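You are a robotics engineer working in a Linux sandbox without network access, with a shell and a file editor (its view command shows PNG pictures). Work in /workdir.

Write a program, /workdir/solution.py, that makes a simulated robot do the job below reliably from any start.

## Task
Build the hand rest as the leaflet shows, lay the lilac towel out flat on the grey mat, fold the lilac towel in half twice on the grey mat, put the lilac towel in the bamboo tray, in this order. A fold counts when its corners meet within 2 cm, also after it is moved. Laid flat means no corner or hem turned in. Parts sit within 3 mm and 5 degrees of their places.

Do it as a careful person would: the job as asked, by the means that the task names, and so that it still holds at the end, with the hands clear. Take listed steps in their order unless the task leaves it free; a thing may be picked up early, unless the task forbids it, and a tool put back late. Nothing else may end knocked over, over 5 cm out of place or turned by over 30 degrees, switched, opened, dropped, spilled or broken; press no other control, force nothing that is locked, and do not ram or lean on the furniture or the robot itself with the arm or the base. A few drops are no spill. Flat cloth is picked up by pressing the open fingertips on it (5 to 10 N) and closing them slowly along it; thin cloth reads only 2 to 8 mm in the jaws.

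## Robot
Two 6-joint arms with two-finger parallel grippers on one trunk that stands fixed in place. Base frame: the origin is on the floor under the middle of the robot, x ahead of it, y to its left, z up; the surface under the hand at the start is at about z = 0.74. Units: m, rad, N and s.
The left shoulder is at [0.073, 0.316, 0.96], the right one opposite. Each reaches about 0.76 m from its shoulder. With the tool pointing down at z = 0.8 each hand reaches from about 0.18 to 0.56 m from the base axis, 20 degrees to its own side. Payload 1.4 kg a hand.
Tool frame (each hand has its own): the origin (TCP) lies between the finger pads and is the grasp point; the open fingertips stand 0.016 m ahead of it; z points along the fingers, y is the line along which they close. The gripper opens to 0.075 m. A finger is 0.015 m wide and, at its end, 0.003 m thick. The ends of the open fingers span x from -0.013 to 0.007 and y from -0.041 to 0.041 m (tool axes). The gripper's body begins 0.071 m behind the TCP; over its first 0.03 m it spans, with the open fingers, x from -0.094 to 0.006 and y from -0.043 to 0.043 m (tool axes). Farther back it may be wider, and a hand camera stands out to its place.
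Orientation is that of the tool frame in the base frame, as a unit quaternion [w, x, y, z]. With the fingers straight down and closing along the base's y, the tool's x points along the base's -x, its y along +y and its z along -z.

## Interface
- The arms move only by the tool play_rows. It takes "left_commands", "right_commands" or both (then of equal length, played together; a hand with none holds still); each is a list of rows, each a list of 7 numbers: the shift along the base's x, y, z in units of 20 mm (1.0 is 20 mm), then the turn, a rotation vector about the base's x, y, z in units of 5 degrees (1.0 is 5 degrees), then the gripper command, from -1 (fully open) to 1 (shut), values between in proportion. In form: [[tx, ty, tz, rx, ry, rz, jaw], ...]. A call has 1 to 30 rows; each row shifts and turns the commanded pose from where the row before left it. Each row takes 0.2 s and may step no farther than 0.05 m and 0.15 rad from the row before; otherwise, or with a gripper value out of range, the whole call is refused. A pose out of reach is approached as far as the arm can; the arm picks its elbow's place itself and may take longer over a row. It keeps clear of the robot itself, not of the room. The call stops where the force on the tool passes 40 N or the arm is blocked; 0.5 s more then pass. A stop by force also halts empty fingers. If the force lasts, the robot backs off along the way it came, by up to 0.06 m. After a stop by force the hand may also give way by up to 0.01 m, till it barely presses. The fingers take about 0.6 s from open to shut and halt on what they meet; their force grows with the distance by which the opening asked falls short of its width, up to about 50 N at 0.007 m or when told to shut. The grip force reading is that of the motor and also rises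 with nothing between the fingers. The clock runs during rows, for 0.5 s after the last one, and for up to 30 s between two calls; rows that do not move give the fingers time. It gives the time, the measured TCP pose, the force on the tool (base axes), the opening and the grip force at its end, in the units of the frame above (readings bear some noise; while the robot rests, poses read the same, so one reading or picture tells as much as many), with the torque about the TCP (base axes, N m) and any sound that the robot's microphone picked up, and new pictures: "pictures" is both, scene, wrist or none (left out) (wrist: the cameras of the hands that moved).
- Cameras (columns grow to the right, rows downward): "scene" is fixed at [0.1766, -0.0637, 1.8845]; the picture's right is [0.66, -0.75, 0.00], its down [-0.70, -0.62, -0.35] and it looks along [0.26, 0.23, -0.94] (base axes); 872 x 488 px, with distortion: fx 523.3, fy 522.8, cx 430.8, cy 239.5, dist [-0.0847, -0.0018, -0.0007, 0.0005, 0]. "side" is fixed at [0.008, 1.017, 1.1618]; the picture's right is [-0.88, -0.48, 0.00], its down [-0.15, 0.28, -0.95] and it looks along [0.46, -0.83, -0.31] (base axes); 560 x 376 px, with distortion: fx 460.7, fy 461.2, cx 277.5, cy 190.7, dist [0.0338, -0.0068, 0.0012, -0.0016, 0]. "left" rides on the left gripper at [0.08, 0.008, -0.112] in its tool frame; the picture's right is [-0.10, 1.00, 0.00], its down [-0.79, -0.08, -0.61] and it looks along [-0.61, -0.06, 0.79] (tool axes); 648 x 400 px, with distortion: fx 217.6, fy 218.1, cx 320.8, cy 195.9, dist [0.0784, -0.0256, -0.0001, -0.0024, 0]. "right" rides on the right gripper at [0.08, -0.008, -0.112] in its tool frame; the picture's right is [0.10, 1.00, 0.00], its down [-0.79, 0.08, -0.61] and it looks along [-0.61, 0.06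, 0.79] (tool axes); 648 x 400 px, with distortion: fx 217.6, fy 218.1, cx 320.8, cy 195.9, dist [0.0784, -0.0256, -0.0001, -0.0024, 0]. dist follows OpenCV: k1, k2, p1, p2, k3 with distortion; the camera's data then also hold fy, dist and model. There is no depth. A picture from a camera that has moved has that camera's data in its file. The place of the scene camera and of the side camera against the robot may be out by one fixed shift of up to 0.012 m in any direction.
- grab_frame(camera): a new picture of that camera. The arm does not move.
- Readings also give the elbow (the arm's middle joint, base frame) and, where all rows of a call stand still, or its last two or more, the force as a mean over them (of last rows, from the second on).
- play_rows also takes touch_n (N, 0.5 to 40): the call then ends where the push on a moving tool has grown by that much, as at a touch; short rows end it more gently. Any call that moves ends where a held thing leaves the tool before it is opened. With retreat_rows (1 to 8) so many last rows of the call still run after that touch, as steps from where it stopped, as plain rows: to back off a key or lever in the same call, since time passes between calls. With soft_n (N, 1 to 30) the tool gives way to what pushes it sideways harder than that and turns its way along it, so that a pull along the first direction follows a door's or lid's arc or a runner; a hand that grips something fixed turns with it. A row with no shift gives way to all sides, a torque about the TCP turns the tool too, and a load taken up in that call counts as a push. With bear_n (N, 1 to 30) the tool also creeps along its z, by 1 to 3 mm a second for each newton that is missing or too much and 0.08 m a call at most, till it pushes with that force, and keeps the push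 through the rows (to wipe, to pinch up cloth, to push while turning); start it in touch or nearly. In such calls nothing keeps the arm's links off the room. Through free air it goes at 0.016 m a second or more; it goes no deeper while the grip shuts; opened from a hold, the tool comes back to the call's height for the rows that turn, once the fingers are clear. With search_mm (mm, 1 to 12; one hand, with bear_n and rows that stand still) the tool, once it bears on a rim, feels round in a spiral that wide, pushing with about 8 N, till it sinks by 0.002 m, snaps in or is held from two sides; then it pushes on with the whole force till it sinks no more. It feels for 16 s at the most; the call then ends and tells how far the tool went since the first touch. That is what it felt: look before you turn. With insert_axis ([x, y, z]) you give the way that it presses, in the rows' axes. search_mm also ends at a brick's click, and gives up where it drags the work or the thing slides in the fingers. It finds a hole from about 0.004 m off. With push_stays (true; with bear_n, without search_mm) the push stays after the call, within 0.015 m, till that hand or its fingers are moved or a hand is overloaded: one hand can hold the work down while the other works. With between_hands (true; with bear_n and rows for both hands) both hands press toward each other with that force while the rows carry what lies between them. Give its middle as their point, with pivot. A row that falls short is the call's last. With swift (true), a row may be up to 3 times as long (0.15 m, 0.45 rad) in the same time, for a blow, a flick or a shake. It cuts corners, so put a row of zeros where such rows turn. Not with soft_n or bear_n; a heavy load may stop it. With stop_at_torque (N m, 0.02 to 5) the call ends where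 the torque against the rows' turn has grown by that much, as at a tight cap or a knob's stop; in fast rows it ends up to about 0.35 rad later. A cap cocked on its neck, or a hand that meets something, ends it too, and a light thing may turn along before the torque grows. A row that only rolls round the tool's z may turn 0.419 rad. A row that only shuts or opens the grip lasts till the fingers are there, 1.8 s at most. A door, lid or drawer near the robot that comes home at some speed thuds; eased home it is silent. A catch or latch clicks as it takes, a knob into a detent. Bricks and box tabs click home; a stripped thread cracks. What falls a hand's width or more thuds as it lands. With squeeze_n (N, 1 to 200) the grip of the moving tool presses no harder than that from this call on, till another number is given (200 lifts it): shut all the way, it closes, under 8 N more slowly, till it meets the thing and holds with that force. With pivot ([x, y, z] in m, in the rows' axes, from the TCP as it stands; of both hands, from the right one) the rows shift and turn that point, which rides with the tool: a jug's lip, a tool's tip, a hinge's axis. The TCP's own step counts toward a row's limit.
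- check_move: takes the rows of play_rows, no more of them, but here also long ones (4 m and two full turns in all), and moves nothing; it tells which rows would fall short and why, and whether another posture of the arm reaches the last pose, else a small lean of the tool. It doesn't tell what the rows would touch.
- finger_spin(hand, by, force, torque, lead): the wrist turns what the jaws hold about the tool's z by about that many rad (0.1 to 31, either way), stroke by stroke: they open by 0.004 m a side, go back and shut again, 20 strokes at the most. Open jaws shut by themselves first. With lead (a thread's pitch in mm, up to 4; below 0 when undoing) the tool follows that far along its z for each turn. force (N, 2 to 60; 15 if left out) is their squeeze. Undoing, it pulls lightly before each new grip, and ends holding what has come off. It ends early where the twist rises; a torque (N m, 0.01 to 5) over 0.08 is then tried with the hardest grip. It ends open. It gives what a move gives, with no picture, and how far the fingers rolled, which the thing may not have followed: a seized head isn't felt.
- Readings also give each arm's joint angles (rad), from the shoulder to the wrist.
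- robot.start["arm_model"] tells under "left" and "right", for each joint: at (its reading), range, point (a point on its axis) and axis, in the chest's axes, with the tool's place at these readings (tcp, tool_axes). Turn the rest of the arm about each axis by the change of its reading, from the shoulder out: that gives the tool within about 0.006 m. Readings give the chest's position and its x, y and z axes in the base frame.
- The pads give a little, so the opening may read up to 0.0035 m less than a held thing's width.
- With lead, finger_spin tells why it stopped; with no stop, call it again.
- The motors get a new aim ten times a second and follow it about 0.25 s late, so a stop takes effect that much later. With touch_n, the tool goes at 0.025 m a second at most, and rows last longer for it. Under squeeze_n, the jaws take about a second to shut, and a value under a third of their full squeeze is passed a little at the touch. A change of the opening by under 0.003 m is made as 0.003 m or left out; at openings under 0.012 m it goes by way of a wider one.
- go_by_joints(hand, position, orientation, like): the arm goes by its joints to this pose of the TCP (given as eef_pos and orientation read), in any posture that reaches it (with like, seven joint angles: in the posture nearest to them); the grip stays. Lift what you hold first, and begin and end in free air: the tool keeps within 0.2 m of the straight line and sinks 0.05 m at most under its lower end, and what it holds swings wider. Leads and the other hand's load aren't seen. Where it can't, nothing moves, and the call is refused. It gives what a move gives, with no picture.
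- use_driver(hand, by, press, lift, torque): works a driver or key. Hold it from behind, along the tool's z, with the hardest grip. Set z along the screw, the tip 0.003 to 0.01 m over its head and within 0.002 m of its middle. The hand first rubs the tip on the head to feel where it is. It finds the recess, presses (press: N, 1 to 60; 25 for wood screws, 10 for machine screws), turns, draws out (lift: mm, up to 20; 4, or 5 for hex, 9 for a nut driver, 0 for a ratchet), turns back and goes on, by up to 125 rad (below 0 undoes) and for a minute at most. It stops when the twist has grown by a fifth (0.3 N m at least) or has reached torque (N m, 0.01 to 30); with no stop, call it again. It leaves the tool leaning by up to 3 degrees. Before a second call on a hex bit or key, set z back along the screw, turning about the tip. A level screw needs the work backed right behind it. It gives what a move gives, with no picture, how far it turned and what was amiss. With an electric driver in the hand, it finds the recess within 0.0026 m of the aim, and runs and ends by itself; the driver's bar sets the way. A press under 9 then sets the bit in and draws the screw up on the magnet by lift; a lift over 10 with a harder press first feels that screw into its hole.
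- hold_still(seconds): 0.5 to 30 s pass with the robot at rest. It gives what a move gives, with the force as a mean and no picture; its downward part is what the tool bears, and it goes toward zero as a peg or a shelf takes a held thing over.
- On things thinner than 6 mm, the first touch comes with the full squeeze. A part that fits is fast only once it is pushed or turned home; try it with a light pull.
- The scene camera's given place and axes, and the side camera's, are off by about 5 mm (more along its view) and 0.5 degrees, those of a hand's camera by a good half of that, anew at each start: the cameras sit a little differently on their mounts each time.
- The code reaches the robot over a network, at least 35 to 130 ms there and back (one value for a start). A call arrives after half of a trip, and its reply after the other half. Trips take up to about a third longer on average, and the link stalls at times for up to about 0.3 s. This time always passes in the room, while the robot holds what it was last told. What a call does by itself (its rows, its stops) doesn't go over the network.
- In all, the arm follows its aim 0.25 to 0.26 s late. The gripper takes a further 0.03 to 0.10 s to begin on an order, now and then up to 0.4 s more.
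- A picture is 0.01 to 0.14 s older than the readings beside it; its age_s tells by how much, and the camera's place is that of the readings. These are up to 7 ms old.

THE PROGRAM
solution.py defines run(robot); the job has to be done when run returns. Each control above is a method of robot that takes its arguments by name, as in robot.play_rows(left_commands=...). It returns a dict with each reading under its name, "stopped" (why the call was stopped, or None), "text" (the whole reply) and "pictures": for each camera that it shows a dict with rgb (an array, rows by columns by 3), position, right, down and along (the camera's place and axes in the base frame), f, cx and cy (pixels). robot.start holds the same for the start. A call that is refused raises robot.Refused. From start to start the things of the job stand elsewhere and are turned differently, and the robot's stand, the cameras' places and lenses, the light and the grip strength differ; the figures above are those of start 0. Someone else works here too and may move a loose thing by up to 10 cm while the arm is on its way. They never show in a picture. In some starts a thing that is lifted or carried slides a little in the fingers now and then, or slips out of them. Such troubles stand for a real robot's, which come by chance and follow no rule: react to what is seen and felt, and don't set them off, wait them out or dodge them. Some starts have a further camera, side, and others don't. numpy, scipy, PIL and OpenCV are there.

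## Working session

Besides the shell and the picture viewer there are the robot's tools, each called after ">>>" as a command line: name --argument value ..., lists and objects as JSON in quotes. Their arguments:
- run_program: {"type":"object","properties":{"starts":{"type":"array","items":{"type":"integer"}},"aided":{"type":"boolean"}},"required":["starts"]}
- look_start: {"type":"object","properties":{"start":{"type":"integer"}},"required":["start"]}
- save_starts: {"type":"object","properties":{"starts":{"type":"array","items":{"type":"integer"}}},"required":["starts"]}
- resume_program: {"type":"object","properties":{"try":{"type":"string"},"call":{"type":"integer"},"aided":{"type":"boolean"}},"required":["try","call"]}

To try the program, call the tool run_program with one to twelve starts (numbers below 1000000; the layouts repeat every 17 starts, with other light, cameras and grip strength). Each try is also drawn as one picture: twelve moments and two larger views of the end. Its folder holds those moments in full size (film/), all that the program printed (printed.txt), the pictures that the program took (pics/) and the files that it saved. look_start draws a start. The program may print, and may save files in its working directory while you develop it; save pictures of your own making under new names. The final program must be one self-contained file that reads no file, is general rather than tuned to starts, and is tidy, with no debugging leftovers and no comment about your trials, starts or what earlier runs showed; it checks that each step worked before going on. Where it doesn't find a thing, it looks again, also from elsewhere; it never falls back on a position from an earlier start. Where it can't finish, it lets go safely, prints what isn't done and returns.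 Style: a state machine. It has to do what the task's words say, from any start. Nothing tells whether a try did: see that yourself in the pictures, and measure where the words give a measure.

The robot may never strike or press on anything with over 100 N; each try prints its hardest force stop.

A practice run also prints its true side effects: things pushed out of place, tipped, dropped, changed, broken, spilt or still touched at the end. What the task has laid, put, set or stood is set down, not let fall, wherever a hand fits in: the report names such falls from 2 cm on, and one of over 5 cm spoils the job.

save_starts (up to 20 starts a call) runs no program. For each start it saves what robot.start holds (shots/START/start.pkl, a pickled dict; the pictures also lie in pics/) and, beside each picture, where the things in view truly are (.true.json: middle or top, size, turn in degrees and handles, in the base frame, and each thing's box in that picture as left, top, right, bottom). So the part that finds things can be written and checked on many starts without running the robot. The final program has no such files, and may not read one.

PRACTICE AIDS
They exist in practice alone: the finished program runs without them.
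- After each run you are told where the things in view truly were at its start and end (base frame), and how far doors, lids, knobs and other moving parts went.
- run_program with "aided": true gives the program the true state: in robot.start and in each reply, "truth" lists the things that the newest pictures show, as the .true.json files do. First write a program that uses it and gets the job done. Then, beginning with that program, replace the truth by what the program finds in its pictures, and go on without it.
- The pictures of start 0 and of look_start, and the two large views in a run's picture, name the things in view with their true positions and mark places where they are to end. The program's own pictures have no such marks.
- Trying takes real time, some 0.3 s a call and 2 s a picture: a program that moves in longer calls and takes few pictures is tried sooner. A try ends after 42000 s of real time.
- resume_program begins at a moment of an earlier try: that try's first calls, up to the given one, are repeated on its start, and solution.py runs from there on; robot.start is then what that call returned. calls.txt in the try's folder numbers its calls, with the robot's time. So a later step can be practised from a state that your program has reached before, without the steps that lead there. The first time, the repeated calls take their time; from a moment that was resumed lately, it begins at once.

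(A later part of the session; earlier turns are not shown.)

```bash
cd /workdir && cat src/55_transfer.py src/57_assembly.py
```

```text
# ---------------------------------------------------------------------------------------------
# Moving rigid parts
# ---------------------------------------------------------------------------------------------

Grip = collections.namedtuple("Grip", "cost tool opening width")
Plan = collections.namedtuple("Plan", "thing grip goal lift")

LIFTS = (0.012, 0.035, 0.06, 0.09, 0.12)


def clearance(points, boxes):
    """The least distance from the points to any of the boxes."""
    return min([np.linalg.norm(np.maximum(np.abs(solid.own(points)) - size / 2, 0), axis=1).min()
                for solid, size in boxes], default=1.0)


def box_points(size):
    return np.array(list(itertools.product(*[np.linspace(-s / 2, s / 2, 2 + int(s / 0.02)) for s in size])))


def way_between(start, goal, lift):
    """A thing's places from over its start to over its goal, all at the height of the lift."""
    level = max(start.middle[2] + lift, goal.middle[2] + 0.015)
    steps = [start.toward(goal, share) for share in np.linspace(0, 1, 9)]
    return [step.raised(level - step.middle[2]) for step in steps]


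def plan_transfer(hand, size, choices, goals, boxes):
    """The cheapest way to take a thing by one of the (thing, grip) choices to one of the (cost, place) goals."""
    shape = box_points(size)

    def fits(tool, opening, margin):
        points = tool.points(hand_shape(opening))
        return points[:, 2].min() > TABLE_Z + 0.001 and clearance(points, boxes) > margin and hand.reaches(*tool)

    for margin in (0.01, 0.002):
        takes = [(thing, grip) for thing, grip in choices
                 if all(fits(thing.raised(h).carrying(grip.tool), grip.opening, margin) for h in (0.0, 0.05))]
        pairs = [(grip.cost + cost + 0.04 * norm(turn_between(thing.axes, goal.axes)), thing, grip, goal)
                 for thing, grip in takes for cost, goal in goals]
        for _, thing, grip, goal in sorted(pairs, key=lambda pair: pair[0]):
            if not all(fits(goal.raised(h).carrying(grip.tool), grip.width + 0.016, margin) for h in (0.0, 0.05)):
                continue
            for lift in LIFTS:
                way = way_between(thing, goal, lift)
                if all(fits(step.carrying(grip.tool), grip.width, 0.004) for step in way) and all(
                        clearance(step.points(shape), boxes) > 0.012 for step in way[1:-1]):
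                    return Plan(thing, grip, goal, lift)
    return None


class Load:
    """A part on its way in a hand; offset is where the tool is in the part's own frame."""

    def __init__(self, hand, plan, name):
        self.hand, self.plan, self.name, self.offset = hand, plan, name, plan.grip.tool

    @property
    def place(self):
        return self.hand.pose.carrying(self.offset.relative(Solid.level(0 * X)))

    def seen_at(self, place):
        self.offset = place.relative(self.hand.pose)

    def check(self):
        if abs(self.hand.width - self.plan.grip.width) > 0.007:
            raise Trouble("the %s is not in the hand" % self.name)

    def hover(self, height):
        """Stands the open hand over the part, and gives its camera's picture."""
        self.hand.opening = self.plan.grip.opening
        self.hand.travel(*self.plan.thing.raised(height).carrying(self.offset))
        return self.hand.look()

    def take(self, thing, height, squeeze):
        """Goes down round the part from just above it and closes the jaws."""
        hand, tool = self.hand, thing.carrying(self.offset)
        hand.settle(*tool.raised(height))
        hand.move(*tool, touch_n=5)
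        if hand.position[2] > tool.middle[2] + 0.004:
            raise Trouble("the fingers met something over the %s" % self.name)
        hand.grip(0.0, squeeze_n=squeeze)
        hand.rig.note("took")
        self.check()

    def go(self, places, **options):
        stopped = self.hand.rig.follow({self.hand.side: [place.carrying(self.offset) for place in places]}, **options)
        self.check()
        return stopped

    def carry(self, goal):
        """Lifts the part and takes it to over its goal."""
        way = way_between(self.plan.thing, goal, self.plan.lift)
        shift = at_height(self.place.middle - way[0].middle, 0.0)
        way = [step.nudged(np.r_[shift * share, 0, 0, 0]) for step, share in zip(way, np.linspace(1, 0, len(way)))]
        if self.go(way[:1], speed=0.1) or self.go(way[1:], speed=0.15):
            raise Trouble("the %s was stopped on its way" % self.name)

    def lower(self, goal, height):
        """Lowers the part from this height over its goal till it touches; gives how far above the goal that is."""
        self.hand.settle(*goal.raised(height).carrying(self.offset))
        self.go([goal.raised(-0.008)], touch_n=4)
        return self.place.middle[2] - goal.middle[2]

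    def press(self, force, **options):
        self.hand.rig.play({self.hand.side: [row_for(0 * X, 0 * X, 0.0)] * 8}, bear_n=force, insert_axis=[0, 0, -1],
                           **options)

    def release(self, room=0.016):
        hand = self.hand
        hand.grip(min(OPEN, hand.width + room), rows=4)
        hand.shift(0.05 * UP, speed=0.1)
# ---------------------------------------------------------------------------------------------
# Building the hand rest
# ---------------------------------------------------------------------------------------------

def tips_at(point, axes):
    """The tool with the lowest corner of its fingertips at the point's height, and their middle over the point."""
    ends = np.array([[-0.011, 0, TIP], [0.007, 0, TIP]]) @ axes.T
    return Solid(point - at_height(ends.mean(0), ends[:, 2].min()), axes)


def foot_grips():
    """One finger in the middle hole, and the other in an end hole or outside a long side."""
    floor = FOOT[2] / 2 - HOLE_DEPTH + 0.001
    for across, opening, width in ((X, 0.067, 0.053), (Y, 0.041, 0.027)):
        for sign, half, tilt in itertools.product((1, -1), (0.0, np.pi), np.arange(0.0, 0.6, 0.05)):
            point = at_height(sign * across * (opening / 2 + 0.0015), floor)
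            axes = tool_axes(heading(across) - np.pi / 2 + half, tilt)
            yield Grip(abs(tilt - 0.1) + 0.1 * across[1], tips_at(point, axes), opening, width)


def post_grip(tilt, below=0.012):
    return Grip(tilt, Solid((POST_LENGTH / 2 - below) * UP + 0.003 * -X, tool_axes(0.0, tilt)), 0.046, 0.021)


def cushion_grips():
    """Across the cushion, near enough to its end for the hand's camera to see that end."""
    for tilt in np.arange(0.0, 0.6, 0.05):
        yield Grip(tilt, tips_at(np.array([-0.02, 0.0, -0.015]), tool_axes(0.0, tilt)), OPEN, 0.053)


def spots_for(hand, bench, thing, size, room, off_mat):
    """The best place for a long part at each turn, with its cost: free, in easy reach and this far off the mat."""
    chart, shoulder = bench.chart, SHOULDER[hand.side][:2]
    middles, spots = chart.points[::5, ::5].reshape(-1, 2), []
    outward = middles - shoulder
    for yaw in np.arange(0, np.pi, np.pi / 12):
        line = middles[:, None] + np.linspace(-0.5, 0.5, 9)[:, None] * (size[0] - 0.7 * size[1]) * bearing(yaw)[:2]
        free, off = (sample(field, chart.cells(line)).min(1) - 0.55 * size[1] for field in (room, bench.off_mat))
        cost = (6 * np.maximum(0, off_mat - off) + 15 * np.maximum(0, 0.035 - free)
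                + 15 * np.maximum(0, np.linalg.norm(outward, axis=1) - 0.43)
                + 8 * np.maximum(0, 0.3 - line[..., 0].min(1))
                + 0.1 * np.abs(wrap(yaw - np.arctan2(outward[:, 1], outward[:, 0]), np.pi))
                + 0.3 * np.linalg.norm(middles - thing.middle[:2], axis=1) + 10 * (free < 0.012))
        place = at_height(middles[cost.argmin()], TABLE_Z + size[2] / 2)
        spots += [(cost.min(), Solid.level(place, yaw + half)) for half in (0.0, np.pi) if cost.min() < 10]
    return spots


def foot_spots(hand, bench, *gone):
    return spots_for(hand, bench, bench.foot, FOOT, bench.room((bench.foot, FOOT), *gone), 0.11)


def cushion_is_in_the_way(hand, bench):
    """Whether the foot would find a much better place if the cushion were gone."""
    now, then = (min([cost for cost, _ in foot_spots(hand, bench, *gone)], default=10.0)
                 for gone in ([], [(bench.cushion, CUSHION)]))
    return then < now - 0.3


def place_foot(hand, bench):
    """Sets the foot down where the hand rest can be built and will be out of the towel's way."""
    plan = plan_transfer(hand, FOOT, [(bench.foot, grip) for grip in foot_grips()], foot_spots(hand, bench),
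                         bench.obstacles(bench.foot))
    if plan is None:
        raise Trouble("there is no way to move the foot")
    load = Load(hand, plan, "foot")
    foot, share = fit_foot(load.hover(0.035), plan.thing)
    hand.rig.log("foot", foot, share, plan)
    if share < 0.6:
        raise Trouble("the foot is not where it was")
    load.take(foot, 0.016, 45)
    load.seen_at(foot)
    load.carry(plan.goal)
    hand.rig.note("carried")
    load.lower(plan.goal, 0.008)
    hand.grip(plan.grip.opening - 0.004, rows=4)
    hand.shift(0.05 * UP, speed=0.1)
    return plan.goal


def find_post_again(load, bench, post):
    """The post as the hand sees it from over the place where it was."""
    seen = post_near(load.hover(0.05), post.middle, [p for p in bench.posts + bench.seated() if p is not post])
    if seen is None or stands(seen) != stands(post) or norm(seen.middle - post.middle) > 0.012:
        raise Trouble("the post is not where it was")
    return seen


def fit_one_post(hand, bench, post):
    """Takes a standing post and pushes it home in an empty hole."""
    spins = np.arange(0, 2 * np.pi, np.pi / 10)
    radial = azimuth(hand.side, post.middle)
    choices = [(post.spun(radial + spin), post_grip(tilt)._replace(cost=tilt + 0.05 * abs(wrap(spin))))
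               for spin in spins for tilt in np.arange(0.0, 0.65, 0.1)]
    empty = [hole for hole, filled in zip(HOLES, bench.filled) if not filled]
    hole = max(empty, key=lambda hole: norm(bench.foot.points(hole) - post.middle))
    seat = Solid.level(seated_post(bench.foot, hole).middle, azimuth(hand.side, bench.foot.points(hole)))
    plan = plan_transfer(hand, POST, choices, [(0.1 * abs(wrap(spin)), seat.spun(spin)) for spin in spins],
                         bench.obstacles(post))
    if plan is None:
        raise Trouble("there is no way to take a post to the foot")
    load = Load(hand, plan, "post")
    seen = Solid(find_post_again(load, bench, post).middle, plan.thing.axes)
    hand.rig.log("post", seen, 0, plan)
    load.take(seen, 0.034, 35)
    load.seen_at(seen)
    load.carry(plan.goal.raised(HOLE_DEPTH))
    foot, seat = bench.foot, plan.goal
    for attempt in range(4):
        load.go([seat.raised(HOLE_DEPTH + 0.014)], speed=0.1, rest=1)
        view = hand.look()
        held, held_share = fit_post(view, load.place, IN_HAND)
        view.hidden = view.hidden | grown(post_pixels(view, held), 2)
        foot, share = fit_foot(view, foot)
        hand.rig.log("over", foot, share, load.place.relative(held), held_share)
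        if min(share, held_share) < 0.45:
            raise Trouble("the post and its hole cannot be made out")
        load.seen_at(held)
        seat = Solid(seated_post(foot, hole).middle, seat.axes)
        high = load.lower(seat, HOLE_DEPTH + 0.004)
        load.press(18 if high < HOLE_DEPTH - 0.003 else 6)
        hand.rig.log("pressed", high, load.place.middle - seat.middle)
        if load.place.middle[2] - seat.middle[2] < 0.004:
            return load.release()
    raise Trouble("the post would not go into its hole")


def plan_cushion(hand, bench, goals):
    """The load of the cushion for one of the goals; a hand that must lean across it rolls it as it closes."""
    choices = [(bench.cushion.spun(half).spun(roll, X).raised(0.03 * abs(roll)),
                grip._replace(cost=grip.cost + 1.5 * abs(roll)))
               for half in (0.0, np.pi) for roll in np.arange(-0.35, 0.36, 0.07) for grip in cushion_grips()]
    plan = plan_transfer(hand, CUSHION, choices, goals, bench.obstacles(bench.cushion))
    if plan is None:
        raise Trouble("there is no way to move the cushion")
    return Load(hand, plan, "cushion")


def take_cushion(load, bench):
    cushion, share = fit_cushion(load.hover(0.045), bench.cushion)
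    load.hand.rig.log("cushion", cushion, share, load.plan)
    if share < 0.5:
        raise Trouble("the cushion is not where it was")
    load.take(cushion.carrying(bench.cushion.relative(load.plan.thing)), 0.04, 35)


def shelve_cushion(hand, bench):
    """Sets the cushion down on the mat for the time being."""
    room = np.where(bench.off_mat < 0.02, bench.room((bench.cushion, CUSHION)), 0.0)
    load = plan_cushion(hand, bench, spots_for(hand, bench, bench.cushion, CUSHION, room, -1.0))
    take_cushion(load, bench)
    load.carry(load.plan.goal)
    load.lower(load.plan.goal, 0.008)
    load.release()


def fit_the_cushion(hand, bench):
    """Takes the cushion and pushes its sockets home over the posts."""
    load = plan_cushion(hand, bench, [(0.0, seated_cushion(bench.foot).spun(half)) for half in (0.0, np.pi)])
    hand.opening = OPEN
    hand.travel(*load.plan.goal.raised(SOCKET_DEPTH + 0.004).carrying(load.offset))
    foot, share = fit_foot(hand.look(), bench.foot)
    hand.rig.log("foot", foot, share)
    hand.rig.note("foot", hand)
    seat = seated_cushion(foot).carrying(seated_cushion(bench.foot).relative(load.plan.goal))
    take_cushion(load, bench)
    load.carry(seat.raised(SOCKET_DEPTH))
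    for attempt in range(4):
        load.go([seat.raised(SOCKET_DEPTH + 0.008)], speed=0.1, rest=1)
        held, share = fit_cushion(hand.look(), load.place, IN_HAND * [1, 1, 0.5, 0.3, 0.3, 0.3])
        hand.rig.log("over", load.place.relative(held), share)
        hand.rig.note("over")
        load.seen_at(held)
        high = load.lower(seat, SOCKET_DEPTH + 0.005)
        load.press(15)
        hand.rig.log("pressed", high, load.place.middle - seat.middle)
        hand.rig.note("pressed")
        if load.place.middle[2] - seat.middle[2] < 0.004 or attempt == 1:
            return load.release()
```

```bash
cd /workdir && cat dev/h.py dev/p.py dev/a3.py dev/vis.py dev/truth.py dev/crop.py dev/zoom.py
```

```text
import os, pickle, time
np.set_printoptions(precision=3, suppress=True, linewidth=200)
START=int(os.getcwd().split('start')[-1].split('_')[0]) if 'start' in os.getcwd() else -1
class Spy:
    """counts calls, keeps truth"""
    def __init__(s,robot): s.r=robot; s.start=robot.start; s.Refused=robot.Refused; s.n=0; s.truth={}; s.note(robot.start); s.t=0
    def note(s,rep):
        for t in rep.get('truth') or []:
            if t['name']!='gold post': s.truth[t['name']]=t
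        ps=[t for t in rep.get('truth') or [] if t['name']=='gold post']
        s.truth['posts']=ps
        s.t=rep.get('time',getattr(s,'t',0))
    def __getattr__(s,k):
        def f(**kw):
            rep=getattr(s.r,k)(**kw); s.n+=1; s.note(rep)
            open('texts.txt','a').write(f"--- {s.n} {k} { {a:(len(b) if a.endswith('commands') else b) for a,b in kw.items()} }\n{rep.get('text','')[:1500]}\n")
            if 'out of reach' in rep.get('text',''): print('   !!',s.n,[l[:170] for l in rep['text'].split('\n') if 'out of reach' in l])
            return rep
        return f
class Dev:
    def __init__(s,robot,park=True):
        s.spy=Spy(robot); s.rig=rig=Rig(s.spy); s.t0=time.time(); s.k=0; rig.note=s.note; rig.log=s.log
        for h in rig.hands.values():
            if h.width<0.07: h.opening=0.0 if h.width<0.02 else h.width
        f=f'/workdir/my/cal_{START}.pkl'
        if os.path.exists(f):
            s.mat,rig.scene_change,c,s.tmat,rig.greys=pickle.load(open(f,'rb'))
            for a in SIDES: rig.hands[a].errors,rig.hands[a].mount=c[a]
            if park: rig.park()
            return
        s.tmat=np.r_[s.spy.truth['grey mat']['top'],0]
        rig.park(); v=rig.scene(); s.mat,rig.scene_change=find_mat(v); rig.greys['scene']=mat_colour([v.nudged(rig.scene_change)],s.mat)
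        for h in rig.hands.values():
            sg=SIGN[h.side]; shots=[]
            for dx,dy,dz,yaw,tilt in MAT_VIEWS:
                p=s.mat[:3]+[dx,sg*dy,dz]; yw=azimuth(h.side,p)+sg*yaw; tl=h.least_tilt(p,yw,tilt,0.75)
                if tl is None: continue
                R=tool_axes(yw,tl,azimuth(h.side,p))
                rig.follow({h.side:h.swing(p,R)}); shots.append((rig.grab(h.side),rig.reply))
            rig.park(h); h.mount,s1=fit_mount(h.side,shots); h.errors,s2=fit_arm(h,shots,s.mat); rig.greys[h.side]=mat_colour([h.corrected(*x) for x in shots],s.mat)
        pickle.dump((s.mat,rig.scene_change,{a:(rig.hands[a].errors,rig.hands[a].mount) for a in SIDES},s.tmat,rig.greys),open(f,'wb'))
    def mine(s,p): return placed(np.array(p)-s.tmat[:3],s.mat)
    def corners(s): return s.mine(s.spy.truth['lilac towel']['own_corners'])
    def say(s,tag,*hands):
        t=s.spy.truth.get('lilac towel',{})
        print(f'[{s.spy.n} t={s.spy.t} real={time.time()-s.t0:.0f}]',tag,(s.rig.reply['stopped'] or '')[:75],'OOR' if 'out of reach' in s.rig.reply['text'] else '',*[f"{h.side[0]} p={(h.fingertips*1000).round().astype(int)} w={h.width*1000:.1f} f={h.force.round().astype(int)}" for h in hands])
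    def towel(s,tag=''):
        t=s.spy.truth['lilac towel']; c=s.corners()
        print('   towel',tag,'open',t['lies_open'],'top',t['top_z'],(c*1000).round().astype(int).tolist(),'sides',(np.linalg.norm(c-np.roll(c,-1,0),axis=1)*1000).round())
    def snap(s,tag,*cams):
        for c in cams:
            v=s.rig.hands[c].look() if c in SIDES else s.rig.scene() if c=='scene' else s.rig.grab(c)
            s.k+=1; cv2.imwrite(f's{s.k:02d}_{tag}_{c}.png',v.image[:,:,::-1].astype(np.uint8))
            pickle.dump((v.image.astype(np.uint8),v.position,v.axes,v.lens,np.packbits(v.hidden),s.spy.truth.get('lilac towel'),s.mat,s.tmat,v.grey,dict(s.spy.truth)),open(f's{s.k:02d}_{tag}_{c}.pkl','wb'))
        return v
    def log(s,*a):
        def f(x):
            if isinstance(x,Plan): return f'plan(from {f(x.thing)} to {f(x.goal)} lift {x.lift} cost {x.grip.cost:.2f} w {x.grip.width})'
            if isinstance(x,Solid): return f"<{' '.join('%.1f'%v for v in x.middle*1000)} | {' '.join('%.1f'%v for v in np.degrees(turn_between(np.eye(3),x.axes)))}>"
            if isinstance(x,np.ndarray): return str((x*1000).round(1))
            return f'{x:.4g}' if isinstance(x,float) else str(x)
        print(f'[{s.spy.n}]',*map(f,a))
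    def note(s,tag,*more):
        hs=[h for h in s.rig.hands.values() if h.opening==0 or h in more]
        s.snap(tag,*[h.side for h in hs]); s.say(tag,*hs)
    def survey(s,tag):
        s.rig.park(); v=s.snap(tag,'scene'); o=Outline.find(v,Chart(s.mat[:2]+[-0.3,-0.65],s.mat[:2]+[0.3,0.3],0.002)); s.towel(f'{tag} area {o.area/TOWEL**2:.2f}'); return o
def variant():
    n=0
    while True:
        try: os.mkdir(f'/workdir/my/var/{n}'); return n
        except FileExistsError: n+=1
def tpose(d,name):
    t=d.spy.truth[name]; return np.r_[d.mine(t['centre']),np.radians(t['yaw'])+d.mat[3]]
def tposts(d): return [d.mine(t['centre']) for t in d.spy.truth['posts']]
def settle(h,p,R,tries=4,tol=0.0005,log=True):
    es=[]
    for k in range(tries):
        r=h.move(p,R); e=h.position-p; es.append((e*1000).round(1).tolist()+[round(np.degrees(norm(turn_between(h.axes,R))),1)])
        if norm(e)<tol or r: break
    if log: print('   settle',es)
def parts(d,tag=''):
    T=d.spy.truth
    print('   ',tag,[(n[-7:],T[n]['centre'],T[n]['yaw'],T[n]['tilt']) for n in ('hand rest foot','wrist cushion') if n in T],[(t['centre'],t['tilt']) for t in T['posts']])
def run(robot):
    d=Dev(robot); rig=d.rig; h=rig.left; placed_=False; note=rig.note
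    def nt(tag,*m): note(tag,*m); parts(d)
    rig.note=nt
    for step in range(9):
        rig.park(); b=Bench(d.snap('b','scene'),d.mat); print('CALL',d.spy.n,b.filled,[stands(p) for p in b.posts]); parts(d)
        try:
            if not placed_ and cushion_is_in_the_way(h,b): shelve_cushion(h,b)
            elif not placed_: place_foot(h,b); placed_=True
            elif not all(b.filled):
                ps=[p for p in b.posts if stands(p)]
                if not ps: return
                fit_one_post(h,b,min(ps,key=lambda p:norm(p.middle-b.foot.middle)))
            else:
                fit_the_cushion(h,b); rig.park(); d.snap('end','scene'); return
        except Trouble as e:
            print('TROUBLE',e); d.snap('trouble','left'); d.say('',h); h.grip(min(OPEN,h.width+0.02),rows=3); h.shift(0.06*UP)
import sys; sys.path.insert(0,'/workdir')
from lib import *
import pickle,glob,os
np.set_printoptions(precision=3,suppress=True,linewidth=200)
def load(f):
    t=pickle.load(open(f,'rb')); img,pos,ax,lens,hid,tw,mat,tmat=t[:8]
    v=View(img.astype(np.float32),pos,ax,lens,np.unpackbits(hid)[:img.shape[0]*img.shape[1]].reshape(img.shape[:2])>0,t[8] if len(t)>8 else None)
    return v,tw,mat,tmat
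def show(v,ch,o,W,z=0.745,marks=(),tag=''):
    d,sh=ch.drawn(v,z); d[~sh]*=0.4; k=W/max(ch.shape)
    g=np.log(0.45)/np.log(d.mean()/255); im=cv2.resize((255*(d/255)**min(g,1)).astype(np.uint8)[:,:,::-1].transpose(1,0,2)[::-1,::-1].copy(),None,fx=k,fy=k)
    P=lambda p:tuple(int(round(x)) for x in ((np.array(ch.shape)-0.5-ch.cells(p)[::-1])*k-0.5))
    if o:
        for p in o.points[::2]: cv2.circle(im,P(p),0,(0,255,255),1)
        for c in o.corners():
            cv2.line(im,P(c.tip),P(c.tip+0.02*c.inward),(0,0,255),1); cv2.putText(im,f'{c.score*100:.0f}',P(c.tip-0.012*c.inward),0,0.45,(0,0,255),1)
    for p in marks: cv2.circle(im,P(p),4,(0,255,0),1)
    out=np.zeros((W,W,3),np.uint8); out[:im.shape[0],:im.shape[1]]=im[:W,:W]; cv2.putText(out,tag,(3,14),0,0.45,(0,255,0),1); return out
def sheet(ims,cols):
    while len(ims)%cols: ims.append(ims[0]*0)
    cv2.imwrite('/workdir/my/a.png',np.vstack([np.hstack(ims[i:i+cols]) for i in range(0,len(ims),cols)]))
def loadT(f):
    v,tw,mat,tmat=load(f); T=pickle.load(open(f,'rb'))[9]; mine=lambda p:placed(np.array(p)-tmat[:3],mat)
    P={n:Solid.level(mine(T[n]['centre']),np.radians(T[n]['yaw'])+mat[3]) for n in ('hand rest foot','wrist cushion') if n in T}
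    P['posts']=[Solid.level(mine(t['centre'])) for t in T['posts'] if t['tilt']<20]; P['lying']=[mine(t['centre']) for t in T['posts'] if t['tilt']>=20]
    return v,P,mat
def overlay(v,pts,centre,half,W,tag=''):
    k=W/(2*half); c=np.array(centre).round(); M=np.array([[k,0,-k*(c[0]-half)],[0,k,-k*(c[1]-half)]])
    im=cv2.warpAffine(v.image[:,:,::-1],M,(W,W),flags=cv2.INTER_CUBIC).clip(0,255); g=np.log(0.45)/np.log(max(im.mean(),20)/255); im=(255*(im/255)**min(g,1)).astype(np.uint8)
    for p in pts:
        px=v.pixels(p)
        for q in px[v.shows(px)]: cv2.circle(im,tuple((M@np.r_[q,1]*16).round().astype(int).tolist()),14,(255,0,0),-1,cv2.LINE_AA,4)
    im=np.ascontiguousarray(im[::-1,::-1]); cv2.putText(im,tag,(3,14),0,0.45,(0,255,0),1); return im
import json,glob,numpy as np
def truth(k):
    T={};posts=[]
    for f in sorted(glob.glob(f'/workdir/shots/{k}/pics/*.true.json')):
        for t in json.load(open(f))['things']:
            if t['name']=='gold post':
                p=np.array(t['centre'])
                if not any(np.linalg.norm(p-q)<0.005 for q in posts): posts.append(p)
            else: T[t['name']]=t
    T['posts']=posts
    return T
if __name__=='__main__':
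  for k in range(17):
    T=truth(k)
    def s(n):
        t=T.get(n)
        if not t: return n+' ?'
        p=t.get('centre',t.get('top'))
        return f"{n.split()[-1]} ({p[0]*1000:.0f},{p[1]*1000:.0f}) {t.get('yaw','')}"
    print(k,s('grey mat'),s('hand rest foot'),s('wrist cushion'),[(round(p[0]*1000),round(p[1]*1000)) for p in T['posts']], s('lilac towel'))
import sys,glob,cv2,numpy as np,os,pickle
sys.path.insert(0,'/workdir')
from lib import *
# usage: crop.py cols size files(pkl or png)... ; scene pkl -> top view round the mat, others -> picture
cols=int(sys.argv[1]); W=int(sys.argv[2]); ims=[]
for f in sys.argv[3:]:
    f=f[:-4]
    im=cv2.imread(f+'.png')
    if f.endswith('scene') and os.path.exists(f+'.pkl'):
        img,pos,ax,lens,hid,tw,mat,tmat=pickle.load(open(f+'.pkl','rb'))[:8]
        ch=Chart.around(mat[:2]+[0.03,-0.12],0.34,0.68/W); d,_=ch.drawn(View(img.astype(np.float32),pos,ax,lens),0.745)
        im=np.ascontiguousarray(d[:,:,::-1].astype(np.uint8).transpose(1,0,2)[::-1,::-1])
    elif f.endswith(('left','right')): im=np.ascontiguousarray(im[::-1,::-1][:,124:524])
    k=min(W/im.shape[1],W/im.shape[0]); im=cv2.resize(im,None,fx=k,fy=k,interpolation=cv2.INTER_AREA)
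    g=np.log(0.45)/np.log(im.mean()/255); im=(255*(im/255)**min(g,1)).astype(np.uint8)
    o=np.zeros((W,W,3),np.uint8); o[:im.shape[0],:im.shape[1]]=im[:W,:W]
    cv2.putText(o,f.split('/')[-2].split('_')[-1][5:]+' '+os.path.basename(f),(3,14),0,0.45,(0,255,0),1); ims.append(o)
while len(ims)%cols: ims.append(np.zeros((W,W,3),np.uint8))
cv2.imwrite('/workdir/my/a.png',np.vstack([np.hstack(ims[i:i+cols]) for i in range(0,len(ims),cols)]))
import sys,cv2,numpy as np,os
# usage: zoom.py cols size half files...  wrist pictures round the fingertips, upright
cols=int(sys.argv[1]); W=int(sys.argv[2]); H=int(sys.argv[3]); ims=[]
for f in sys.argv[4:]:
    im=cv2.imread(f); cx,cy=324,178
    im=np.ascontiguousarray(im[max(cy-H,0):cy+H,cx-H:cx+H][::-1,::-1]); im=cv2.resize(im,(W,W),interpolation=cv2.INTER_CUBIC)
    g=np.log(0.45)/np.log(im.mean()/255); im=(255*(im/255)**min(g,1)).astype(np.uint8)
    cv2.putText(im,f.split('/')[-2].split('_')[0]+' '+os.path.basename(f)[:-4],(3,14),0,0.45,(0,255,0),1); ims.append(im)
while len(ims)%cols: ims.append(np.zeros((W,W,3),np.uint8))
cv2.imwrite('/workdir/my/a.png',np.vstack([np.hstack(ims[i:i+cols]) for i in range(0,len(ims),cols)]))
```

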